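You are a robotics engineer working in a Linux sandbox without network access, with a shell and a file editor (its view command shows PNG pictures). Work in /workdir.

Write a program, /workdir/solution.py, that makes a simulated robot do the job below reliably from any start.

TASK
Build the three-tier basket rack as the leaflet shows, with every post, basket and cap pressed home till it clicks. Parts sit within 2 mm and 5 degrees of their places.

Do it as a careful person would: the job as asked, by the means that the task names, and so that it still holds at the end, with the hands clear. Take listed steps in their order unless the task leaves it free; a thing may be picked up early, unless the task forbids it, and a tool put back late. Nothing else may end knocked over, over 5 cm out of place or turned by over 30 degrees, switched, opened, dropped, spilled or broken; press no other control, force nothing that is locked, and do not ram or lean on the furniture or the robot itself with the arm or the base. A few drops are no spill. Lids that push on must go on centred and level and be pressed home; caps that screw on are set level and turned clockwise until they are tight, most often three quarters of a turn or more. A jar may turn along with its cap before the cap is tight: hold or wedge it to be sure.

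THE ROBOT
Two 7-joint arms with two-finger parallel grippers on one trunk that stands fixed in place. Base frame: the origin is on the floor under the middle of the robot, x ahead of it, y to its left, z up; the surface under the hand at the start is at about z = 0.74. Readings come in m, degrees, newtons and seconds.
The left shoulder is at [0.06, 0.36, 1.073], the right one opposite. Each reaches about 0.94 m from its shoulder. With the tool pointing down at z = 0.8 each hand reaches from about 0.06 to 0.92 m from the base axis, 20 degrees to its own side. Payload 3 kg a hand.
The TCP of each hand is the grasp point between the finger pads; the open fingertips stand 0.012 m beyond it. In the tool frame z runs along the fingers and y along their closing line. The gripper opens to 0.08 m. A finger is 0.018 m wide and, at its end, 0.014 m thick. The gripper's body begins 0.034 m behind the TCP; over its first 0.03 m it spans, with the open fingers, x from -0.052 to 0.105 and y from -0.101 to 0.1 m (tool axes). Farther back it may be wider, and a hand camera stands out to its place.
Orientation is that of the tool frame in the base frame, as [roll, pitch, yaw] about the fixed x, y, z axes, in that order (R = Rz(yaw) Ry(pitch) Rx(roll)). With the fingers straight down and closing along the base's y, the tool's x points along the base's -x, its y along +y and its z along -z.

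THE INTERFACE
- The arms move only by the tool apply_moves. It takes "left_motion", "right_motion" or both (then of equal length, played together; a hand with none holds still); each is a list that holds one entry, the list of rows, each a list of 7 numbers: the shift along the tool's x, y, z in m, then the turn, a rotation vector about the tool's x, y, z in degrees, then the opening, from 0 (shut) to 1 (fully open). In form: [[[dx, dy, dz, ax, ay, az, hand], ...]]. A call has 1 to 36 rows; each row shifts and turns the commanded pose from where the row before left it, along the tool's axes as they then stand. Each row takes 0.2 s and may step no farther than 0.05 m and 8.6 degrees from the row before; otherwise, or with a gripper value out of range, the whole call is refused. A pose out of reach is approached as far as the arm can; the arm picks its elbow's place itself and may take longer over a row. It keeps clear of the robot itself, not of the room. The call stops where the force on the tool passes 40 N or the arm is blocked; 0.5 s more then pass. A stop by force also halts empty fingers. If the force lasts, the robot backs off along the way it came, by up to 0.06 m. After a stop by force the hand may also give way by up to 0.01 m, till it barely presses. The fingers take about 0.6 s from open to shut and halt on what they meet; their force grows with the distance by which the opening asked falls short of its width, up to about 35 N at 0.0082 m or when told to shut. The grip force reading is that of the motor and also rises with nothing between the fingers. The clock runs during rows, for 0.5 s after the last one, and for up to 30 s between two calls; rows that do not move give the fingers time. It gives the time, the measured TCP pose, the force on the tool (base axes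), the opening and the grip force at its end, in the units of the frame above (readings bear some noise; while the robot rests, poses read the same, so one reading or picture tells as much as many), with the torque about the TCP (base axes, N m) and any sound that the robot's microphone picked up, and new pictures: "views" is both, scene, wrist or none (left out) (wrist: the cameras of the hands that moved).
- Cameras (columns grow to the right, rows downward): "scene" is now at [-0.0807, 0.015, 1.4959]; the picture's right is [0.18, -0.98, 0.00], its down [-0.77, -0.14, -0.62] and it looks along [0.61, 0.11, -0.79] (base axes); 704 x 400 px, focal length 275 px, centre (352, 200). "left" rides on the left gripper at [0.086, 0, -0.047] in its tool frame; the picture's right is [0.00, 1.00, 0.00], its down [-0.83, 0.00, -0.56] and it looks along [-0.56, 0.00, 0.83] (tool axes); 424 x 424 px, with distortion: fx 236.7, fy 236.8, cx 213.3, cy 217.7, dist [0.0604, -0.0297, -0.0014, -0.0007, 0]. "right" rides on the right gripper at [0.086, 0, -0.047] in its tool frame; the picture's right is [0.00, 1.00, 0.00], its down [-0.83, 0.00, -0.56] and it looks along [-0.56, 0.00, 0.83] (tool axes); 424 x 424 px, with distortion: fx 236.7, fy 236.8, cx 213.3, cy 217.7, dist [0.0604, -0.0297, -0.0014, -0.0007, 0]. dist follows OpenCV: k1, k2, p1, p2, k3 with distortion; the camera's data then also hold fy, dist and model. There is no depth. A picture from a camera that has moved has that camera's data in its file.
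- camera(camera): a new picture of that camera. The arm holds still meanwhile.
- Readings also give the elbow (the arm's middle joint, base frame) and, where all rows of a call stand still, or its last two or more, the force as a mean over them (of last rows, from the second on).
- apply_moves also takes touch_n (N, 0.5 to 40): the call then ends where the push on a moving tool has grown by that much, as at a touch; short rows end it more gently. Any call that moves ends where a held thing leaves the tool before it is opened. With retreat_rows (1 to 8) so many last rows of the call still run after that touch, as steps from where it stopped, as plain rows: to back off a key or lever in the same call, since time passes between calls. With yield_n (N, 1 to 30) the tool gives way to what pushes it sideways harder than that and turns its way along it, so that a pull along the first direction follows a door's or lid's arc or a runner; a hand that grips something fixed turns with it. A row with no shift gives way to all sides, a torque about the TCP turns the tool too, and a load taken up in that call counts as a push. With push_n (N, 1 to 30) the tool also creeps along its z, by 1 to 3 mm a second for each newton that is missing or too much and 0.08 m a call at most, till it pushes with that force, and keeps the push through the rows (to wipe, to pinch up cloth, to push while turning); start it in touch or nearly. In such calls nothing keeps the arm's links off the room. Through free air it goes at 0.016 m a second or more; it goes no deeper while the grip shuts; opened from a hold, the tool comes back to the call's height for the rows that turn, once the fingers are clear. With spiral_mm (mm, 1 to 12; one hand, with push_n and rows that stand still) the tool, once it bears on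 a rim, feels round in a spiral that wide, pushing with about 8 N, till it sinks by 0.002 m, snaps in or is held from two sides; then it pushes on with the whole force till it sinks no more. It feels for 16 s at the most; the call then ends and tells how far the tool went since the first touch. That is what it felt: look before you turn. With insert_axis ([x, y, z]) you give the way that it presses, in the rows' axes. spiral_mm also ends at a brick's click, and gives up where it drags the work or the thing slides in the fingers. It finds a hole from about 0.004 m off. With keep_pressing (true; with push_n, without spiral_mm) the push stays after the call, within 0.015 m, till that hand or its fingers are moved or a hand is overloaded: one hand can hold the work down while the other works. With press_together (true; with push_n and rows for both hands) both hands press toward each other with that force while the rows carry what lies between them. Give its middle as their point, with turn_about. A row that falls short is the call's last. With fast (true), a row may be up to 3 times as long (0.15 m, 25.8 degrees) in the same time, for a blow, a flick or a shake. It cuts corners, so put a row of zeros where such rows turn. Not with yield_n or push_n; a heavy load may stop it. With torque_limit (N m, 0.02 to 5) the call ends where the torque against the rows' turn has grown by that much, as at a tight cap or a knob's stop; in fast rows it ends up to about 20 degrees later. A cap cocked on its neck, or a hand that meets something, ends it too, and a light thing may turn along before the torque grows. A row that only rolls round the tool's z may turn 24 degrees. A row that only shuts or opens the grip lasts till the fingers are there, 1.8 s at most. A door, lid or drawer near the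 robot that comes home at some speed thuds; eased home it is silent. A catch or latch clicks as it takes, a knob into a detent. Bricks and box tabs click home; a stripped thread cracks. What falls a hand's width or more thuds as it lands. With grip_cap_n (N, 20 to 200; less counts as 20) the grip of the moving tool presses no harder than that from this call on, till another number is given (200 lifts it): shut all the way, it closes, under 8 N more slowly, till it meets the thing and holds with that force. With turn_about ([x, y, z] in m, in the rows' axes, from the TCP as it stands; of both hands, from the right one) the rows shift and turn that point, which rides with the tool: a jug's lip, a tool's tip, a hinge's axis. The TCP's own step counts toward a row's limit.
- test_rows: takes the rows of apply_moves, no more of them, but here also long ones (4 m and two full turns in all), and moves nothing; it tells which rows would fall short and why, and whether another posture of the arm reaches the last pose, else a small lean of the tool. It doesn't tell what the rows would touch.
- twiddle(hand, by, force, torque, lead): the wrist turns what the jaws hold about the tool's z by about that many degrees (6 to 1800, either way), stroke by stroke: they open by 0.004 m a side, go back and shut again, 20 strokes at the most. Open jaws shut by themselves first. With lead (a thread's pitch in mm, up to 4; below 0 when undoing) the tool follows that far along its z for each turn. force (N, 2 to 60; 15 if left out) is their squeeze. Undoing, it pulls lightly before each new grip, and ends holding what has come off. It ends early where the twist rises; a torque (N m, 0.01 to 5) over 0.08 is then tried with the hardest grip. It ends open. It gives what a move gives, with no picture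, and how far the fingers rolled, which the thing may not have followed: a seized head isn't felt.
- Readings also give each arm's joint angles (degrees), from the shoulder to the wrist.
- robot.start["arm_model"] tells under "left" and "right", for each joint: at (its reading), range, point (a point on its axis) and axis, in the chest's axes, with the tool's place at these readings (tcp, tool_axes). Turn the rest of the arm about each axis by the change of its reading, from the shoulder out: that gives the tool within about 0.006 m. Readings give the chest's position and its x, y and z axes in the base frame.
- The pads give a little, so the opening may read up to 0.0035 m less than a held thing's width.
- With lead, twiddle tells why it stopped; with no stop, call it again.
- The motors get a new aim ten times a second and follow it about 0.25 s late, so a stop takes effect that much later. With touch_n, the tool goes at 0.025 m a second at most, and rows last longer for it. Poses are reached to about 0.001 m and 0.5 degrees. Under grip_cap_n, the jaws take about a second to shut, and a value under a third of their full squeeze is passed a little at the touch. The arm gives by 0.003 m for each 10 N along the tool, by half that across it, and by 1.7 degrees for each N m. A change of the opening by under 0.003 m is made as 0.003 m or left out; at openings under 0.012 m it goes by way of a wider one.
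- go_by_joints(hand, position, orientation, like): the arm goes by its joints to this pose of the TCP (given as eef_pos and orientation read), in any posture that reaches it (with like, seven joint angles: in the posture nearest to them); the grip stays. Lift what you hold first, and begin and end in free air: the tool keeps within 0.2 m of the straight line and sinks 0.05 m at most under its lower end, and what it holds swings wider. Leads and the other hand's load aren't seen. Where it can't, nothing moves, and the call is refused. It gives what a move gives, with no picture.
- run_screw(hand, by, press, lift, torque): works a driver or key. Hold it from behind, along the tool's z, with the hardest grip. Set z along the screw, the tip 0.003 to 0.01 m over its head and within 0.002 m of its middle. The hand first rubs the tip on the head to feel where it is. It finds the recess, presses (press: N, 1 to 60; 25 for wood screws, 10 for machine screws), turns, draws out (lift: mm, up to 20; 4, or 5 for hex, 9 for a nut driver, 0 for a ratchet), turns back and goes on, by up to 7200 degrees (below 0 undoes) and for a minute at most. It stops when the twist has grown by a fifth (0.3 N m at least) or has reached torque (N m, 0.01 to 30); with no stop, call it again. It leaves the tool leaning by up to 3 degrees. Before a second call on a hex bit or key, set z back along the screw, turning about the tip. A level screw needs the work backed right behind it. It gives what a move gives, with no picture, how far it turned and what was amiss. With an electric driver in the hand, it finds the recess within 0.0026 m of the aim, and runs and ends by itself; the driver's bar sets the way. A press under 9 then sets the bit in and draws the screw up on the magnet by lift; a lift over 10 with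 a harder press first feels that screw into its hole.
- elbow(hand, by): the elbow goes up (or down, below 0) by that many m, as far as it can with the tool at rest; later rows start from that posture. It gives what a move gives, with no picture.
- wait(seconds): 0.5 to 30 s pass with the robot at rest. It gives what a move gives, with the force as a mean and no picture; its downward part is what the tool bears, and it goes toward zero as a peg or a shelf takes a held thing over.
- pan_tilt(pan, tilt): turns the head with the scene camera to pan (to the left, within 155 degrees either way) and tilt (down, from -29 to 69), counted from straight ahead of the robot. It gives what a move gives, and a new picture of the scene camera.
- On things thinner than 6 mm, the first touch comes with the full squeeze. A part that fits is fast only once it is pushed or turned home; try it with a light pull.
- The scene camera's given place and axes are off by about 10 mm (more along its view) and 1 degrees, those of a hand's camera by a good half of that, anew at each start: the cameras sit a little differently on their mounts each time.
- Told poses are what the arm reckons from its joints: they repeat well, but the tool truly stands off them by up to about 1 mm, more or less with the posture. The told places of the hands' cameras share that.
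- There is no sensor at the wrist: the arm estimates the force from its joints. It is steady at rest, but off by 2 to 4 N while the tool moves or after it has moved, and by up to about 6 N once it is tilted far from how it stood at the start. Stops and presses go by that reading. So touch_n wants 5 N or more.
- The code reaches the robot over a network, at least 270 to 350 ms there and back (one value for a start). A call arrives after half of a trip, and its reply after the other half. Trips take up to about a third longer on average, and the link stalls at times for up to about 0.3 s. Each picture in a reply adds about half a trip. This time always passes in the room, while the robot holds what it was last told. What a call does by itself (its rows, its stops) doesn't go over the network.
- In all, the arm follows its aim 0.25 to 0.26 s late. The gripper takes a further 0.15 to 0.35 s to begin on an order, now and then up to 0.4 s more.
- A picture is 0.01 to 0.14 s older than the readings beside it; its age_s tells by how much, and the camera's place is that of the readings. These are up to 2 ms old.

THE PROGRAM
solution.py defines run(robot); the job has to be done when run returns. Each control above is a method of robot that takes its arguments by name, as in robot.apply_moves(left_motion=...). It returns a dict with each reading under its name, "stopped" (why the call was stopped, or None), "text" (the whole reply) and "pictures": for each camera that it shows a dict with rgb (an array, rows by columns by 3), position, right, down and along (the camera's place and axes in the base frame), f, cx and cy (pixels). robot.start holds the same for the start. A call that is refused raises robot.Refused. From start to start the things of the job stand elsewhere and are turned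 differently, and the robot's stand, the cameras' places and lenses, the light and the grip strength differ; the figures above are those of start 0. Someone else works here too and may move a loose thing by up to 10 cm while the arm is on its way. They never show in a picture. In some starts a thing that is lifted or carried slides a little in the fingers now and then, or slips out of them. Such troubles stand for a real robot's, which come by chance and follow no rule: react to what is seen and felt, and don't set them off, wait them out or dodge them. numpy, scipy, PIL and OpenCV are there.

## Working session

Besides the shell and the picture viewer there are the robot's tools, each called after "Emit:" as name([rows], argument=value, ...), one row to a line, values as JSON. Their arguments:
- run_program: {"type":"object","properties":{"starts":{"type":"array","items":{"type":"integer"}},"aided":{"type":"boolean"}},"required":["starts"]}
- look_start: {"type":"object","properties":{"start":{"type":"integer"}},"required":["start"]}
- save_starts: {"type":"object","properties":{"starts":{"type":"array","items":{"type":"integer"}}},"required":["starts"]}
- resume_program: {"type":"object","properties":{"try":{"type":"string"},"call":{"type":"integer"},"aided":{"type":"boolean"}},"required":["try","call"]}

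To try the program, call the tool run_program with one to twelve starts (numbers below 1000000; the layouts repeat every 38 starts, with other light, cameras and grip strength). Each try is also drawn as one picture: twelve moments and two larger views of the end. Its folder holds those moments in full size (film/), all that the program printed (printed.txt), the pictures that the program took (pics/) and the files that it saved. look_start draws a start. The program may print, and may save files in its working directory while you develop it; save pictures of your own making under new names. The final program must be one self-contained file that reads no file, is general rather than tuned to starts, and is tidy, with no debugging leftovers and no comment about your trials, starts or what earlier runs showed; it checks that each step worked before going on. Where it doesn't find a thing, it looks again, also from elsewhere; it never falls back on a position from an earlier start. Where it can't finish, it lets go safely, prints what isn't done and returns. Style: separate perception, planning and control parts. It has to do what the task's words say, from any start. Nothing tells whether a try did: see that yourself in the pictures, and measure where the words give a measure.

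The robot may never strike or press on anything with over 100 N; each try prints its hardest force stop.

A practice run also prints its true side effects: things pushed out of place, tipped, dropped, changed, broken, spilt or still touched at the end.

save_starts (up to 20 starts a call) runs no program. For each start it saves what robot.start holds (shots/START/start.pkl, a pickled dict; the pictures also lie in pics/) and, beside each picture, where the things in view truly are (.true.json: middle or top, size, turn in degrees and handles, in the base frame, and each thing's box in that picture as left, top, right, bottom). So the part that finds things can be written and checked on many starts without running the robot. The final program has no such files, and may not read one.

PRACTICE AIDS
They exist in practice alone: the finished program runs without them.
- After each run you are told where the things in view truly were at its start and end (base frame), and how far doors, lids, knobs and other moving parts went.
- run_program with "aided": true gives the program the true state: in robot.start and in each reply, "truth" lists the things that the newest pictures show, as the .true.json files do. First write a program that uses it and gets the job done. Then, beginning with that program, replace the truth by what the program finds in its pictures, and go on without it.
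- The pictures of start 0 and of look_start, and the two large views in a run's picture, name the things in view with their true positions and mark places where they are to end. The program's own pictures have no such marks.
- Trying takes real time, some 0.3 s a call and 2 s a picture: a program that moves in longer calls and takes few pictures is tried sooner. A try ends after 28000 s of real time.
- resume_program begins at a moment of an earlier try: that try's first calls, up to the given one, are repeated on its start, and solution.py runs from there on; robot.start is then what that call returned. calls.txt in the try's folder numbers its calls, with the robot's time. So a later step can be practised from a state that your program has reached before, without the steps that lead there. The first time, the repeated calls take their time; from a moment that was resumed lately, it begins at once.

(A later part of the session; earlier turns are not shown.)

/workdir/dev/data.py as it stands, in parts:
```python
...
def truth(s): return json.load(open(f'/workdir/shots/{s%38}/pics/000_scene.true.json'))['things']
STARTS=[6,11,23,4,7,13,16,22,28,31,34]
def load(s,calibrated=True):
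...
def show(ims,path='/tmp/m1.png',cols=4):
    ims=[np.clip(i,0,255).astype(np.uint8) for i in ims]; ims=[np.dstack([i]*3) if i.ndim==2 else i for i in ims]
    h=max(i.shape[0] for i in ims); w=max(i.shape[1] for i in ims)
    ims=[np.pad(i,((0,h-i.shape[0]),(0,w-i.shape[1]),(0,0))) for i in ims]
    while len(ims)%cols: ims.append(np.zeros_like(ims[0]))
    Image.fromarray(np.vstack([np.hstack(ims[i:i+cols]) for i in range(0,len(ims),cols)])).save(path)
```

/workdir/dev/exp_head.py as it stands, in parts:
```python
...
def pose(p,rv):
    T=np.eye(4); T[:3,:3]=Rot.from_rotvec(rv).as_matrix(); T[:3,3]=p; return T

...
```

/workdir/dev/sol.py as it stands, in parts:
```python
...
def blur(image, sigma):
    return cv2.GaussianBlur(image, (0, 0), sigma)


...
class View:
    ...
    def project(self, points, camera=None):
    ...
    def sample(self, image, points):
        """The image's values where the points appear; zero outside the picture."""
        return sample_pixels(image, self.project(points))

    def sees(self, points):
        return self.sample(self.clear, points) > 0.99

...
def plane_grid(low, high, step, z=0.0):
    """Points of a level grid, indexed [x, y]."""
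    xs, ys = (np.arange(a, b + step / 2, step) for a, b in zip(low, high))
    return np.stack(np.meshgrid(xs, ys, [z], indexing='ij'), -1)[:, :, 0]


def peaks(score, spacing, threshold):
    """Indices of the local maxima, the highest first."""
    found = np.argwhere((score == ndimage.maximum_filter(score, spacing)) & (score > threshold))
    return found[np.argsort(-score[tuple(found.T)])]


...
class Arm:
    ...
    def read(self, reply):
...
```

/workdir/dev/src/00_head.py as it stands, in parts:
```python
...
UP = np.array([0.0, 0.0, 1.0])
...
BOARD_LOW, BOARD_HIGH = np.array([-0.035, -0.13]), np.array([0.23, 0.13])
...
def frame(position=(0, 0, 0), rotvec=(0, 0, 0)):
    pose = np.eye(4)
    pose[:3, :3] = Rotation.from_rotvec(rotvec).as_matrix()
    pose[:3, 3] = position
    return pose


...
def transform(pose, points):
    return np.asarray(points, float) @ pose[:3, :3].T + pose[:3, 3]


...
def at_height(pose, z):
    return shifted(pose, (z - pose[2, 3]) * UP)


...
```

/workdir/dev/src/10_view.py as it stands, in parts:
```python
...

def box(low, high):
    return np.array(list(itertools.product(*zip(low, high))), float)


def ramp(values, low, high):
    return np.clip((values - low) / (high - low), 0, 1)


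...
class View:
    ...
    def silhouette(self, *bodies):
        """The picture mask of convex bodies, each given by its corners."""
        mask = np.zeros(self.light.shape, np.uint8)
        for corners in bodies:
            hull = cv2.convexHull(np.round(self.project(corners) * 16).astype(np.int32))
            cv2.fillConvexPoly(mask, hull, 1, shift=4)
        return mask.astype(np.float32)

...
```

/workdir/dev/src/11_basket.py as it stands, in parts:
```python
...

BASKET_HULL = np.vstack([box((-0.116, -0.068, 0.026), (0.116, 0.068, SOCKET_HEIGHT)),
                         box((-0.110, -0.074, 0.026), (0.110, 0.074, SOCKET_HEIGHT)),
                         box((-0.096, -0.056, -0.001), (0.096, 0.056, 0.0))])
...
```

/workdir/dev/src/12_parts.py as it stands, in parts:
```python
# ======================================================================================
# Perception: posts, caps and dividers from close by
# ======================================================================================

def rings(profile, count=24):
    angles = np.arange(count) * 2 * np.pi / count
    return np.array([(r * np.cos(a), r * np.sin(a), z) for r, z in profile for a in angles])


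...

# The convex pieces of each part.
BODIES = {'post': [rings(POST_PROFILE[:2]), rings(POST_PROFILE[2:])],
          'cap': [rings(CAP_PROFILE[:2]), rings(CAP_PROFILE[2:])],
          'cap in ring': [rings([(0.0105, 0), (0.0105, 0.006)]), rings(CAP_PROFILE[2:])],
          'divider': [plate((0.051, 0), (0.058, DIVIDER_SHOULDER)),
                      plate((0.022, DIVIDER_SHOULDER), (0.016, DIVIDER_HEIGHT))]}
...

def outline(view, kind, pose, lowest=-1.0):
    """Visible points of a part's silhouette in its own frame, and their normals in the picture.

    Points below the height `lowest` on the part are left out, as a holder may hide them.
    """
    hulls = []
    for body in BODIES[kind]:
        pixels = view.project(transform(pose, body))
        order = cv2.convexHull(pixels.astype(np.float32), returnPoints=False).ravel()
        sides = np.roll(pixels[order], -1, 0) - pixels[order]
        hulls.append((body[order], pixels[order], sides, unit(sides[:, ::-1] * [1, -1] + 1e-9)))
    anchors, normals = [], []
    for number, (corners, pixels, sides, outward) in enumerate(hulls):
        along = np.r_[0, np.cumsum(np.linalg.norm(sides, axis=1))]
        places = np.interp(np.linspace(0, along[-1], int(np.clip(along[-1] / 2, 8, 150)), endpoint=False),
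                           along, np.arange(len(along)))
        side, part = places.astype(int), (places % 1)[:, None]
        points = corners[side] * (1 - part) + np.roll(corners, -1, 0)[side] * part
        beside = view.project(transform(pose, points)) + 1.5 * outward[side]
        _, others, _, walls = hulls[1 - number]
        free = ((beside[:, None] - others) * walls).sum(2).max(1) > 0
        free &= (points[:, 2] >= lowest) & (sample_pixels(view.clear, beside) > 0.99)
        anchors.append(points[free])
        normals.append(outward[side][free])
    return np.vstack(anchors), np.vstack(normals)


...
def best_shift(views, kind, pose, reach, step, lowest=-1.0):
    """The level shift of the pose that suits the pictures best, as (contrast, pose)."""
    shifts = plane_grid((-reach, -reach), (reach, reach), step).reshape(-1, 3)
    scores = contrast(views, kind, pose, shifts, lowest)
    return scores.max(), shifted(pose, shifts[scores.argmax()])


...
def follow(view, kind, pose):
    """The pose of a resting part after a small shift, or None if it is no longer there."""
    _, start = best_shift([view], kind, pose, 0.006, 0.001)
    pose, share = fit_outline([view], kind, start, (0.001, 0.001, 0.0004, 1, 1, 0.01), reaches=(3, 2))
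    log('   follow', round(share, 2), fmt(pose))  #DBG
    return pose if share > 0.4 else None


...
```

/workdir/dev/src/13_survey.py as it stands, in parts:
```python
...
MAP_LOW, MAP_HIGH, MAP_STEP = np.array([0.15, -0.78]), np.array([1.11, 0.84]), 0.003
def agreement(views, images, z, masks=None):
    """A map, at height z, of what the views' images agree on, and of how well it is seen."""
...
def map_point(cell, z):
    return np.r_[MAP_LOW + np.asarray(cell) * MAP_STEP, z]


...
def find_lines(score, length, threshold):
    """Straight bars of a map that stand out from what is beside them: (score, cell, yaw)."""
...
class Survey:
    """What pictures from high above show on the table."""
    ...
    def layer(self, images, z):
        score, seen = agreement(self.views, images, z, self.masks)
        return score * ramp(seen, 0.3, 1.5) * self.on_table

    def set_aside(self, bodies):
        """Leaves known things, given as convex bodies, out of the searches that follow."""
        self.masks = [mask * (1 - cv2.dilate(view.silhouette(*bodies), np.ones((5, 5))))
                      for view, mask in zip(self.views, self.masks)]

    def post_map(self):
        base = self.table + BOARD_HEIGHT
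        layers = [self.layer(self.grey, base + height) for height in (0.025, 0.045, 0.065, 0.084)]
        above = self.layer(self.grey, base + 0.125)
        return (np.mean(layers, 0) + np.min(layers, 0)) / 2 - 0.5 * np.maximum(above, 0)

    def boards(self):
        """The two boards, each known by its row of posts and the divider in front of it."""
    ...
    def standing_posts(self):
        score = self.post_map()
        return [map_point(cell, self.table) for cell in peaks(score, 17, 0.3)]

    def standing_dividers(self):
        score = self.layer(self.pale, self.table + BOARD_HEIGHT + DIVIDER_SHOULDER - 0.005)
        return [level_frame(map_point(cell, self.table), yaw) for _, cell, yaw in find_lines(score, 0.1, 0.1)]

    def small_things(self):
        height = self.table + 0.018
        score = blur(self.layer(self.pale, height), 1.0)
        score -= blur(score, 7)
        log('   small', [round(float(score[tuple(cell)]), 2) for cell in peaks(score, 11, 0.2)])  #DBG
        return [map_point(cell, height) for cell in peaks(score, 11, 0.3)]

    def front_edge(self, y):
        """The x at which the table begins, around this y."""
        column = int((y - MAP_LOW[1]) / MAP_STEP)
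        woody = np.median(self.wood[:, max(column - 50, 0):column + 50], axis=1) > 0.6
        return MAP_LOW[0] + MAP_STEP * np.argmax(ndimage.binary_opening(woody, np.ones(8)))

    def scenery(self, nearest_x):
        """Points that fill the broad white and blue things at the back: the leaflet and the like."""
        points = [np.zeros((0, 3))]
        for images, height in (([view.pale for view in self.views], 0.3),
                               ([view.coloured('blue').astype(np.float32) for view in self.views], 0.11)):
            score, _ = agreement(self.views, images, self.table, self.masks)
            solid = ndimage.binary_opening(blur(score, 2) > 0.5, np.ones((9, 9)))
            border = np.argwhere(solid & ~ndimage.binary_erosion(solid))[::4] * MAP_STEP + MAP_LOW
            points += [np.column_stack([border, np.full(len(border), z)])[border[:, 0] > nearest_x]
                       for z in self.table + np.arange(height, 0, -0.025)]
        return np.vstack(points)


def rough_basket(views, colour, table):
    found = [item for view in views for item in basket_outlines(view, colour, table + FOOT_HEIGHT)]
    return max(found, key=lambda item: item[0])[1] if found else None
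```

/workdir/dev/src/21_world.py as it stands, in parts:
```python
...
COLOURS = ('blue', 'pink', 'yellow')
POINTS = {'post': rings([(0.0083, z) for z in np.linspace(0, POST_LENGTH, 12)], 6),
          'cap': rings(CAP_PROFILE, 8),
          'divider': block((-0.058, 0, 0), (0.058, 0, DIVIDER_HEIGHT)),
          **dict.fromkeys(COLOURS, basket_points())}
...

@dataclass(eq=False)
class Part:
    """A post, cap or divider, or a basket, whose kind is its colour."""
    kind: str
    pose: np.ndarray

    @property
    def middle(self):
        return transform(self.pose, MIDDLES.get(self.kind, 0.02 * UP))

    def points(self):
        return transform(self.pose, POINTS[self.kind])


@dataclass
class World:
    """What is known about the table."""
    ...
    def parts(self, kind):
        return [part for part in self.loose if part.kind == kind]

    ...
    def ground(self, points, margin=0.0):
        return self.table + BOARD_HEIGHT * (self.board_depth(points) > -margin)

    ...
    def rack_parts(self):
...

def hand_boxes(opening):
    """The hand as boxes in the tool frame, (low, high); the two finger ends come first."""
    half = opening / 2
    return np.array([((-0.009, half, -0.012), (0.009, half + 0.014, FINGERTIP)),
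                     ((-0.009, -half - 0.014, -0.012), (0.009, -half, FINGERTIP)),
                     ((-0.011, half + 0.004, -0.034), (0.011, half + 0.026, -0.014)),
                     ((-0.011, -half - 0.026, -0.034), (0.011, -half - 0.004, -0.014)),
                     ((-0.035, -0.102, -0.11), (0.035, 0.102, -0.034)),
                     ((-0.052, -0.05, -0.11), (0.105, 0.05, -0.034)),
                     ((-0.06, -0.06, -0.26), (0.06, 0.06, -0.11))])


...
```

View /workdir/start0/pics/000_scene.png

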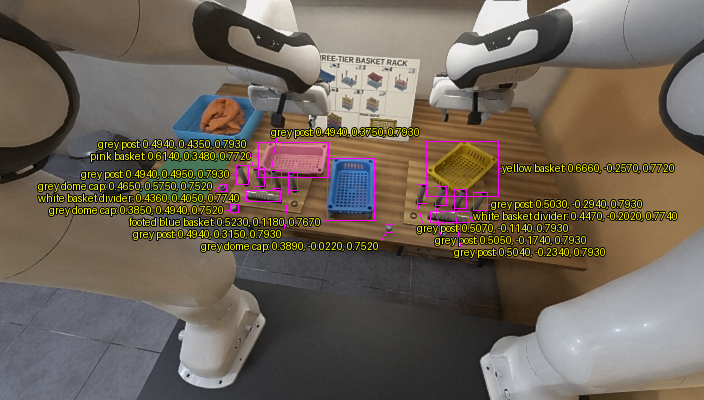

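```bash
cd /workdir/runs; for r in 011 012 013 014; do echo == $r; cut -c1-200 ${r}_start0/printed.txt | head -42; done
```

```text
== 011
(array([522.9, 116.9, 749.5]), array([0.  , 0.  , 6.75]))
touch 14.4 [635.9  66.5 869.8] [-180.0, 0.0, 180.0] F [0.7, 1.2, -0.2] T [-0.16, 0.0, -0.03] 0.0162 True 
dither 21.6 [635.4  67.3 869. ] [-180.0, 0.1, 180.0] F [1.4, 0.7, 1.5] T [0.01, 0.01, -0.1] 0.0162 False 
touch 24.6 [635.3  67.6 859.4] [-180.0, 0.0, 180.0] F [0.1, 1.2, 1.2] T [-0.07, 0.01, 0.08] 0.0162 True 
press 27.5 [635.9  66.8 858. ] [-179.9, 0.3, 180.0] F [0.8, 1.7, 2.3] T [-0.24, -0.16, 0.01] 0.0162 True snap
(array([525. , 117.7, 750.1]), array([0.  , 0.  , 6.87]))
touch 47.7 [428.3  44.9 868.8] [-179.9, 0.1, 180.0] F [1.5, 0.4, 1.3] T [-0.03, 0.03, 0.09] 0.0162 True 
dither 55.0 [429.1  44.  868.8] [-179.8, 0.2, 179.9] F [-0.6, 0.3, 5.9] T [-0.17, -0.17, -0.06] 0.0162 False 
touch 56.5 [428.6  44.2 868.8] [180.0, 0.1, 180.0] F [0.2, 2.1, 0.9] T [-0.16, -0.18, 0.09] 0.0162 True 
(array([525.6, 117. , 749.9]), array([0.  , 0.  , 7.14]))
touch 63.2 [430.   42.2 858.4] [-179.9, 0.1, 180.0] F [-0.1, 1.0, 2.0] T [-0.15, 0.01, 0.02] 0.0162 True 
press 65.6 [429.8  42.1 857.3] [180.0, 0.3, 179.9] F [1.4, 0.2, 2.4] T [-0.21, 0.04, -0.03] 0.0162 True snap
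(array([526.8, 115.6, 749.4]), array([0.  , 0.  , 7.15]))
touch 86.7 [621.1 190.5 858.8] [-180.0, 0.0, 179.9] F [-1.8, 3.4, 7.2] T [-0.27, -0.05, -0.02] 0.0162 False 
press 89.4 [623.6 190.7 857.8] [-179.8, 0.6, 179.9] F [-1.1, 2.0, 1.0] T [-0.22, -0.23, 0.05] 0.0162 True snap
(array([527.7, 117.3, 750.1]), array([0.  , 0.  , 7.23]))
touch 109.3 [418.7 165.3 856.7] [-179.8, 0.5, 179.8] F [1.1, 1.6, 3.0] T [-0.09, 0.05, 0.02] 0.0162 True 
press 111.5 [418.9 165.1 855.2] [-179.8, 0.8, 179.7] F [-0.4, 2.5, 4.8] T [-0.18, -0.21, 0.02] 0.0162 True snap
(array([527.4, 116.4, 749.5]), array([0.  , 0.  , 7.41]))
pink (array([613.7, 347.3, 750.5]), array([9.000e-02, 3.000e-02, 9.595e+01]))
grip 129.0 [685.6 354.1 794.2] [179.7, 0.3, 96.3] F [-0.6, 1.7, 0.5] T [-0.07, 0.03, 0.05] 0.0141 False 
pink held (array([619. , 346.8, 909. ]), array([-1.73,  0.19, 96.69])) cmd [0.6815840496748071, 0.3543705899425037, 0.9528826439098251] [[-0.11320321376790693, 0.9935718556765875, 0.0], [0.99357185567
== 012
held (array([528.6, 117.7, 857. ]), array([ 0.33, -2.14,  7.34]))
hover [0, 0, 0] (array([-3.000e-01, -1.000e-01,  1.011e+02]), array([ 0.04,  0.06, -0.05]))
touch 141.9 [536.7  49.6 883. ] [-178.8, 2.4, 7.1] F [-0.3, 1.7, 1.6] T [-0.15, -0.05, 0.07] 0.0139 True 
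     stopped in row 11 (left hand): the force on the tool changed by as much as was asked; the commanded pose now lies on the row's line, as far along as the tool got (array([ 0.1,  0.1, 90. ]), array
     seen (array([ 0.5, -0.3, 89.5]), array([ 0.11,  0.13, -0.15]))
hover [0.0012, 0, 0] (array([1.500e+00, 1.000e-01, 1.014e+02]), array([ 0.04,  0.06, -0.05]))
touch 146.8 [538.1  49.7 891.5] [-178.8, 2.5, 7.1] F [0.9, 1.3, 2.7] T [-0.09, 0.1, 0.01] 0.0139 True 
     stopped in row 5 (left hand): the force on the tool changed by as much as was asked; the commanded pose now lies on the row's line, as far along as the tool got (array([ 1.4,  0. , 98.5]), array(
     seen (array([ 2.1, -0.6, 98.6]), array([-0.02,  0.1 , -0.16]))
hover [-0.0012, 0, 0] (array([ -0.8,   0.4, 102.2]), array([ 0.04,  0.06, -0.05]))
touch 153.4 [535.8  50.  882.9] [-178.7, 2.3, 7.1] F [-0.5, 0.6, 3.5] T [0.04, -0.03, 0.08] 0.0139 True 
     stopped in row 12 (left hand): the force on the tool changed by as much as was asked; the commanded pose now lies on the row's line, as far along as the tool got (array([-0.7,  0.7, 90. ]), array
     seen (array([-0.2,  0.3, 89.7]), array([ 0.01,  0.08, -0.19]))
hover [0, 0.0012, 0] (array([  1. ,   1.7, 102.1]), array([ 0.04,  0.06, -0.05]))
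touch 158.3 [537.2  51.3 891.5] [-178.5, 2.3, 7.1] F [0.6, 0.1, 1.6] T [-0.06, 0.25, 0.06] 0.0139 True 
     stopped in row 6 (left hand): the force on the tool changed by as much as was asked; the commanded pose now lies on the row's line, as far along as the tool got (array([ 0.9,  1.9, 98.9]), array(
     seen (array([ 1.3,  1.4, 98.4]), array([-0.05,  0.13, -0.14]))
hover [0, -0.0012, 0] (array([  0.2,  -0.3, 102.1]), array([-0.16,  0.06, -0.05]))
touch 164.6 [537.8  49.5 883.1] [-178.5, 2.3, 7.2] F [-0.2, 0.5, 2.8] T [0.09, -0.09, -0.06] 0.0139 True 
     stopped in row 11 (left hand): the force on the tool changed by as much as was asked; the commanded pose now lies on the row's line, as far along as the tool got (array([ 1.1,  0.1, 90.5]), array
     seen (array([ 1.8, -0.9, 89.6]), array([-0.05,  0.12, -0.12]))
hover [0, 0, 0] (array([  1.4,   0.5, 101.7]), array([-0.06,  0.06, -0.05]))
touch 170.8 [537.8  50.8 883.2] [-178.5, 2.3, 7.1] F [0.5, -0.7, 2.9] T [0.33, 0.03, 0.02] 0.0139 True 
     stopped in row 11 (left hand): the force on the tool changed by as much as was asked; the commanded pose now lies on the row's line, as far along as the tool got (array([ 1.4,  1.4, 90.6]), array
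     seen (array([ 1.9,  0.7, 89.6]), array([-0.08,  0.07, -0.13]))
== 013
(array([528.8, 117.1, 840.2]), array([-0.07,  0.51,  7.29]))
press0 6 185.8 [640.3  68.  894.8] [179.8, -0.1, -172.9] F [-0.4, 2.1, 2.2] T [-0.03, -0.07, 0.07] 0.0 True 
press0 12 187.9 [640.5  68.1 894.7] [179.8, -0.1, -172.9] F [0.1, 1.5, 1.4] T [0.01, -0.07, 0.06] 0.0 True 
press0 20 190.8 [641.3  68.3 894.4] [179.7, -0.1, -172.9] F [0.4, 1.1, 3.5] T [-0.12, -0.18, 0.02] 0.0 True 
press0 30 194.3 [643.7  68.5 894.2] [179.5, 0.2, -172.9] F [0.4, 0.4, 3.3] T [0.03, -0.13, 0.02] 0.0 True 
(array([526.9, 118.9, 840. ]), array([-0.12,  0.49,  7.28]))
press3 6 203.7 [415.7 167.1 894.7] [180.0, 0.1, -172.9] F [-0.6, 1.0, 1.6] T [-0.07, -0.05, -0.04] 0.0 True 
press3 12 205.4 [416.1 166.7 894.6] [-179.8, 0.4, -172.9] F [-0.9, 1.6, 2.7] T [-0.23, 0.0, -0.02] 0.0 True 
press3 20 207.7 [416.8 167.  894.5] [-179.8, 0.5, -173.0] F [-0.7, 1.5, 4.3] T [-0.26, 0.02, -0.05] 0.0 True 
press3 30 210.4 [417.  166.6 894.5] [-179.7, 0.2, -173.0] F [0.8, 1.4, 6.0] T [-0.14, -0.09, 0.02] 0.0 True 
(array([528.5, 118. , 839.9]), array([-0.07,  0.43,  7.12]))
press1 6 219.5 [433.1  42.8 894.9] [-180.0, 0.0, -172.8] F [-0.7, 1.9, 1.7] T [-0.16, -0.06, 0.13] 0.0 True 
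press1 12 221.4 [432.8  42.  894.6] [179.9, 0.2, -172.7] F [-1.4, 2.5, 2.1] T [-0.21, -0.13, 0.01] 0.0 True 
press1 20 223.8 [433.5  42.4 894.4] [179.7, 0.3, -172.7] F [-1.5, 1.2, 4.2] T [-0.03, -0.29, -0.07] 0.0 True 
press1 30 226.9 [434.   41.9 894.4] [179.8, 0.6, -172.9] F [-1.6, 1.1, 4.9] T [-0.01, -0.21, 0.08] 0.0 True 
(array([529.3, 119.6, 840. ]), array([-0.08,  0.46,  7.12]))
press2 6 236.2 [626.  194.2 894.8] [-179.8, 0.1, -173.2] F [0.7, 0.9, 3.0] T [-0.09, 0.04, 0.07] 0.0 True 
press2 12 238.3 [626.3 194.1 894.7] [-179.8, 0.1, -173.2] F [0.7, 2.1, 2.6] T [-0.19, 0.11, 0.07] 0.0 True 
press2 20 241.1 [626.9 194.1 894.5] [-179.4, 0.3, -173.3] F [0.1, 1.5, 4.2] T [-0.24, 0.03, 0.06] 0.0 True 
press2 30 244.4 [627.2 193.6 894.4] [-179.3, 0.1, -173.0] F [-0.4, 1.2, 3.7] T [-0.25, 0.04, 0.18] 0.0 True 
(array([526.7, 118.5, 840.2]), array([-0.05,  0.49,  7.27]))
== 014
(array([528.8, 117.1, 840.1]), array([-0.09,  0.44,  7.29]))
press 6 187.5 [528.5 117.3 852.7] [179.9, -0.1, 97.0] F [-0.5, 2.2, 0.7] T [-0.19, -0.13, 0.0] 0.0 True 
press 10 189.3 [528.9 117.1 852.7] [179.9, -0.1, 97.0] F [0.1, 2.3, 1.5] T [-0.25, -0.05, -0.06] 0.0 True 
press 14 191.3 [529.4 116.8 852.8] [179.9, -0.1, 97.0] F [0.6, 1.5, 2.3] T [-0.21, 0.03, -0.02] 0.0 True 
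press 18 193.5 [529.3 116.6 852.7] [179.6, 0.0, 97.0] F [1.2, 2.2, 4.4] T [-0.18, 0.18, 0.04] 0.0 True 
press 22 196.0 [529.5 116.7 851.8] [179.7, -0.2, 97.0] F [0.9, 1.1, 3.0] T [-0.11, 0.01, 0.03] 0.0 True snap
(array([529.6, 116.6, 839.1]), array([-0.05,  0.52,  7.25]))
```

```bash
cd /workdir/dev; python3 - <<'EOF'
import re
p='src/21_world.py'; s=open(p).read()
i=s.index('def hand_boxes')
model,rest=s[:i],s[i:]
open('src/21_room.py','w').write(rest)
import os; os.remove(p)
open('src/05_world.py','w').write(model)
s=open('src/10_view.py').read()
i=s.index('def box('); j=s.index('def ramp(')
boxdef=s[i:j]; s=s[:i]+s[j:]; open('src/10_view.py','w').write(s)
s=open('src/12_parts.py').read()
i=s.index('def rings('); j=s.index('def outline(')
shapes=s[i:j]; s=s[:i]+s[j:]; open('src/12_parts.py','w').write(s)
s=open('src/11_basket.py').read()
i=s.index('BASKET_HULL = '); j=s.index('@dataclass')
hull=s[i:j]; s=s[:i]+s[j:]; open('src/11_basket.py','w').write(s)
open('src/04_shapes.py','w').write('''# ======================================================================================
# Geometry: shapes, and what is known about the table
# ======================================================================================

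'''+boxdef+shapes.replace('# The convex pieces of each part.\n',hull.rstrip()+'\n\n# The convex pieces of each part.\n'))
s=open('src/05_world.py').read()
s=s.replace('''    def points(self):
        return transform(self.pose, POINTS[self.kind])
''','''    def points(self):
        return transform(self.pose, POINTS[self.kind])

    def bodies(self):
        return [transform(self.pose, body) for body in BODIES.get(self.kind, [BASKET_HULL])]
''')
s=s.replace('''    kind: str
    pose: np.ndarray

    @property''','''    kind: str
    pose: np.ndarray
    inspected: bool = False                             # whether it was seen from close by

    @property''')
open('src/05_world.py','w').write(s)
s=open('src/13_survey.py').read()
s+='''def read_table(views, world):
    """Renews all that the world knows about the things beside the rack."""
    survey = Survey(views, world.table)
    baskets = [Part(colour, rough_basket(views, colour, world.table)) for colour in COLOURS[world.tiers:]]
    loose = [basket for basket in baskets if basket.pose is not None]
    survey.set_aside(world.rack_parts())
    if not world.boards:
        world.boards = survey.boards()
        if len(world.boards) < 2:
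            world.boards = []
            return
        middle = np.mean([board[:3, 3] for board in world.boards], 0)
        world.front_edge = survey.front_edge(middle[1])
        world.scenery = survey.scenery(middle[0] + 0.25, loose)
        world.bare = survey.wood > 0.5

    def among_the_parts(point):
        nearest_scenery = np.linalg.norm(world.scenery[:, :2] - point[:2], axis=1).min(initial=1.0)
        return nearest_scenery > 0.03 and point[0] < max(board[0, 3] for board in world.boards) + 0.34

    def standing(kind, poses):
        return [Part(kind, at_height(pose, world.ground(pose[:3, 3]))) for pose in poses
                if among_the_parts(pose[:3, 3])]

    loose += standing('post', map(frame, survey.standing_posts()))
    loose += standing('divider', survey.standing_dividers())
    survey.set_aside(loose)
    world.loose = loose + standing('cap', map(frame, survey.small_things()))


'''
s=s.replace('''    def set_aside(self, bodies):
        """Leaves known things, given as convex bodies, out of the searches that follow."""
        self.masks = [mask * (1 - cv2.dilate(view.silhouette(*bodies), np.ones((5, 5))))
                      for view, mask in zip(self.views, self.masks)]
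''','''    def masks_without(self, parts):
        bodies = [body for part in parts for body in part.bodies()]
        return [mask * (1 - cv2.dilate(view.silhouette(*bodies), np.ones((5, 5))))
                for view, mask in zip(self.views, self.masks)]

    def set_aside(self, parts):
        """Leaves known parts out of the searches that follow."""
        self.masks = self.masks_without(parts)
''')
s=s.replace("def scenery(self, nearest_x):","def scenery(self, nearest_x, baskets):").replace("agreement(self.views, images, self.table, self.masks)\n            solid","agreement(self.views, images, self.table, self.masks_without(baskets))\n            solid")
open('src/13_survey.py','w').write(s)
EOF
cat > /tmp/tw.py <<'EOF'
from data import *
import io,contextlib
from multiprocessing import Pool
def draw(w,tr,title):
    im=np.full((int(0.96*500),int(1.62*500),3),255,np.uint8)
    def px(p): return (int((MAP_HIGH[1]-p[1])*500),int((MAP_HIGH[0]-p[0])*500))
    b=cv2.resize(w.bare[::-1,::-1].astype(np.uint8),im.shape[1::-1])>0; im[b]=(240,225,200)
    for p in w.scenery: cv2.circle(im,px(p),1,(0,0,0),-1)
    for B in w.boards:
        c=transform(B,np.pad(box(BOARD_LOW,BOARD_HIGH),((0,0),(0,1))))[[0,1,3,2]]; cv2.polylines(im,[np.array([px(p) for p in c])],True,(120,80,0))
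    col={'post':(90,90,90),'cap':(255,0,0),'divider':(0,160,0),'blue':(0,0,255),'pink':(255,100,200),'yellow':(200,180,0)}
    for part in w.loose+w.rack_parts():
        for p in part.points(): cv2.circle(im,px(p),1,col[part.kind],-1)
    for t in tr: cv2.drawMarker(im,px(t['centre']),(0,0,0),0,7)
    cv2.line(im,px((w.front_edge,1)),px((w.front_edge,-1)),(0,0,255))
    cv2.putText(im,title,(5,20),0,.7,(0,0,0),2)
    return im
def one(s):
    arms,views=load(s); vs=[v for v in views if v.tag in('start','survey')]
    w=World(); t=time.time()
    f=io.StringIO()
    with contextlib.redirect_stdout(f): read_table(vs,w)
    pickle.dump(w,open(f'/tmp/world{s}.pkl','wb'))
    return s,f.getvalue().strip(),round(time.time()-t,1),{k:len(w.parts(k)) for k in('post','cap','divider')},round(w.front_edge,3),draw(w,truth(s),str(s))
if __name__=='__main__':
    r=Pool(4).map(one,STARTS)
    for x in r: print(*x[:-1])
    show([cv2.resize(x[-1],None,fx=.66,fy=.66,interpolation=cv2.INTER_AREA) for x in r],cols=3)
EOF
nproc; ./py /tmp/tw.py
```

```text
2
6 small [0.83, 0.76, 0.73, 0.67, 0.59, 0.52, 0.49, 0.31] 6.0 {'post': 10, 'cap': 4, 'divider': 2} 0.399
11 small [0.74, 0.72, 0.59, 0.59, 0.49, 0.48, 0.45, 0.21] 6.0 {'post': 11, 'cap': 4, 'divider': 2} 0.3
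23 small [0.84, 0.81, 0.78, 0.6, 0.31, 0.3, 0.3, 0.26] 5.5 {'post': 10, 'cap': 4, 'divider': 2} 0.552
4 small [0.61, 0.58, 0.51, 0.28, 0.21] 5.4 {'post': 16, 'cap': 0, 'divider': 2} 0.273
7 small [0.85, 0.8, 0.76, 0.69, 0.41, 0.4, 0.3] 5.5 {'post': 10, 'cap': 4, 'divider': 2} 0.498
13 small [0.76, 0.75, 0.72, 0.63, 0.59, 0.52, 0.5, 0.25] 6.8 {'post': 9, 'cap': 4, 'divider': 2} 0.399
16 small [0.82, 0.69, 0.53, 0.5, 0.45, 0.35, 0.24, 0.21] 6.3 {'post': 14, 'cap': 3, 'divider': 2} 0.303
22 small [0.85, 0.85, 0.8, 0.75, 0.56, 0.39, 0.2] 6.7 {'post': 9, 'cap': 4, 'divider': 3} 0.45
28 small [0.85, 0.84, 0.83, 0.59, 0.56, 0.55, 0.3, 0.25] 5.2 {'post': 11, 'cap': 4, 'divider': 2} 0.399
31 small [0.82, 0.7, 0.59, 0.56, 0.56, 0.51, 0.39] 4.2 {'post': 9, 'cap': 3, 'divider': 2} 0.453
34 small [0.81, 0.78, 0.77, 0.69, 0.41, 0.37, 0.29, 0.25] 3.8 {'post': 12, 'cap': 4, 'divider': 2} 0.552
```

View /tmp/m1.png

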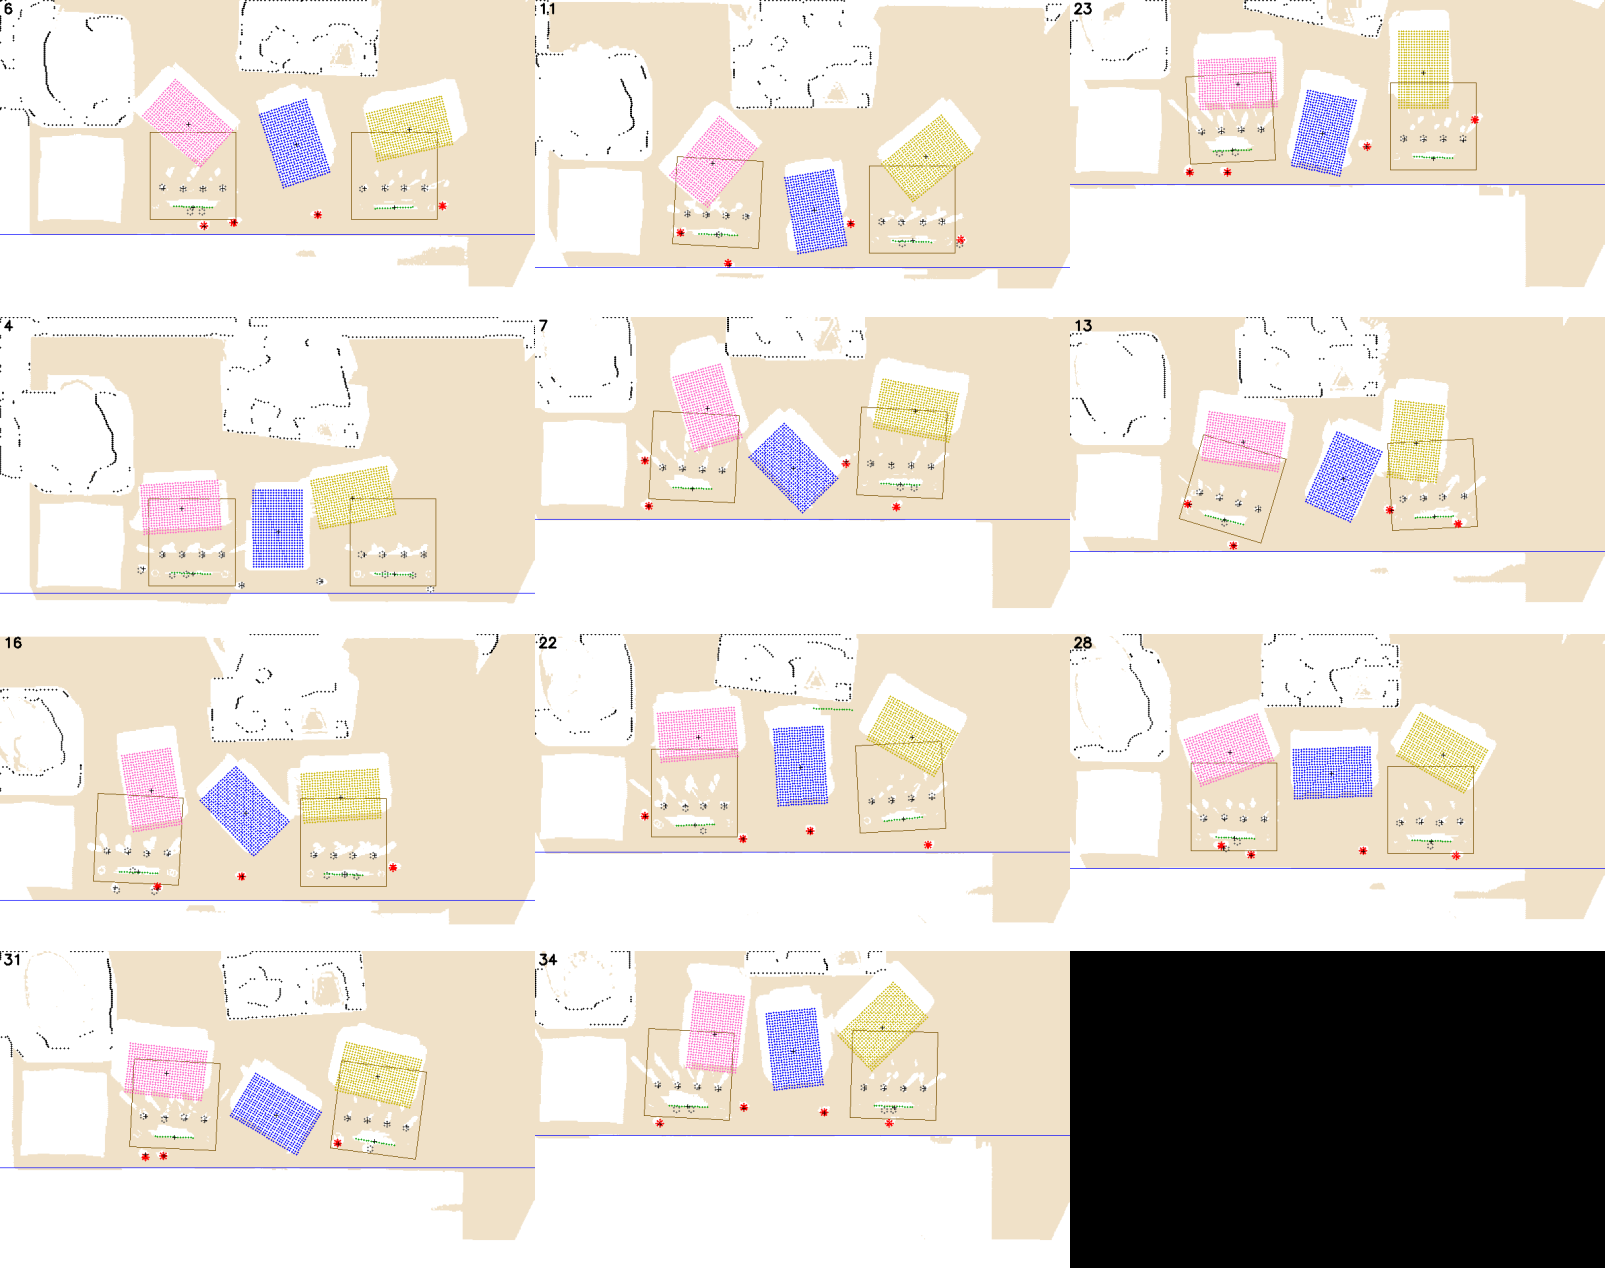

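```bash
cd /workdir/dev; cat > /tmp/tp.py <<'EOF'
from data import *
for s in STARTS:
    arms,views=load(s); vs=[v for v in views if v.tag in('start','survey')]
    sv=Survey(vs,.74); sc=sv.post_map(); T=np.array([t['centre'][:2] for t in truth(s) if 'post' in t['name']])
    a,b=[],[]
    for c in peaks(sc,17,.25):
        p=map_point(c,0)[:2]; (a if np.linalg.norm(T-p,axis=1).min()<.012 else b).append(round(float(sc[tuple(c)]),2))
    print(s,len(a),min(a),max(a),b[:6],[round(float(x[0]),2) for x in find_lines(sv.layer(sv.pale,.74+.041),.1,.07)])
EOF
./py /tmp/tp.py
```

```text
6 8 0.39 0.79 [0.36, 0.34, 0.28, 0.26] [0.44, 0.17, 0.16, 0.08]
11 8 0.46 0.67 [0.4, 0.34, 0.33, 0.26, 0.26] [0.44, 0.21, 0.14]
23 8 0.32 0.73 [0.47, 0.32] [0.44, 0.17]
4 8 0.49 0.73 [0.56, 0.56, 0.51, 0.47, 0.34, 0.32] [0.32, 0.25, 0.09, 0.07, 0.07]
7 8 0.38 0.78 [0.33, 0.33, 0.3, 0.27] [0.5, 0.29, 0.1]
13 8 0.47 0.71 [0.47, 0.28, 0.28, 0.27] [0.55, 0.36, 0.09]
16 8 0.62 0.74 [0.58, 0.48, 0.4, 0.35, 0.33, 0.31] [0.4, 0.38, 0.13, 0.09, 0.07]
22 8 0.47 0.8 [0.3, 0.29, 0.27] [0.47, 0.31, 0.16]
28 8 0.41 0.71 [0.42, 0.35, 0.32, 0.25] [0.48, 0.39, 0.23, 0.11]
31 8 0.47 0.81 [0.56, 0.3, 0.3] [0.48, 0.29, 0.27, 0.07]
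34 8 0.45 0.79 [0.41, 0.34, 0.31, 0.31] [0.49, 0.2, 0.19]
```

```bash
cd /workdir/dev; cat > /tmp/tp.py <<'EOF'
from data import *
def ev(sv,p):
    sh=plane_grid((-.004,-.004),(.004,.004),.002).reshape(-1,1,3)
    axis=p+sh+np.outer(np.linspace(.035,.09,6),UP)
    vals=[];w=[]
    for v,g in zip(sv.views,sv.grey):
        if v.sees(axis[12]).all():
            vals.append(v.sample(blur(v.grey,1),axis).min(1)); w.append(np.linalg.norm(np.diff(v.project(axis[12,[0,-1]]),axis=0)))
    w=np.minimum(w,15)
    return round(float((w@np.array(vals)/w.sum()).max()),2), round(float(best_shift(sv.views,'post',frame(p+.009*UP),.004,.002,.025)[0]),2)
for s in STARTS:
    arms,views=load(s); vs=[v for v in views if v.tag in('start','survey')]
    sv=Survey(vs,.74); sc=sv.post_map(); T=np.array([t['centre'][:2] for t in truth(s) if 'post' in t['name']])
    a,b=[],[]
    for c in peaks(sc,17,.25):
        p=map_point(c,.74); (a if np.linalg.norm(T-p[:2],axis=1).min()<.012 else b).append(ev(sv,p))
    print(s,len(a),np.min(a,0),np.max(b,0))
EOF
./py /tmp/tp.py
```

```text
6 8 [0.42 0.42] [0.84 0.39]
11 8 [0.45 0.5 ] [0.97 0.4 ]
23 8 [0.26 0.51] [0.44 0.2 ]
4 8 [0.46 0.42] [1.   0.81]
7 8 [0.36 0.55] [0.35 0.2 ]
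13 8 [0.53 0.62] [0.47 0.27]
16 8 [0.64 0.62] [1.  0.8]
22 8 [0.53 0.57] [0.3  0.19]
28 8 [0.54 0.55] [0.9  0.34]
31 8 [0.53 0.62] [0.84 0.31]
34 8 [0.43 0.6 ] [0.32 0.2 ]
```

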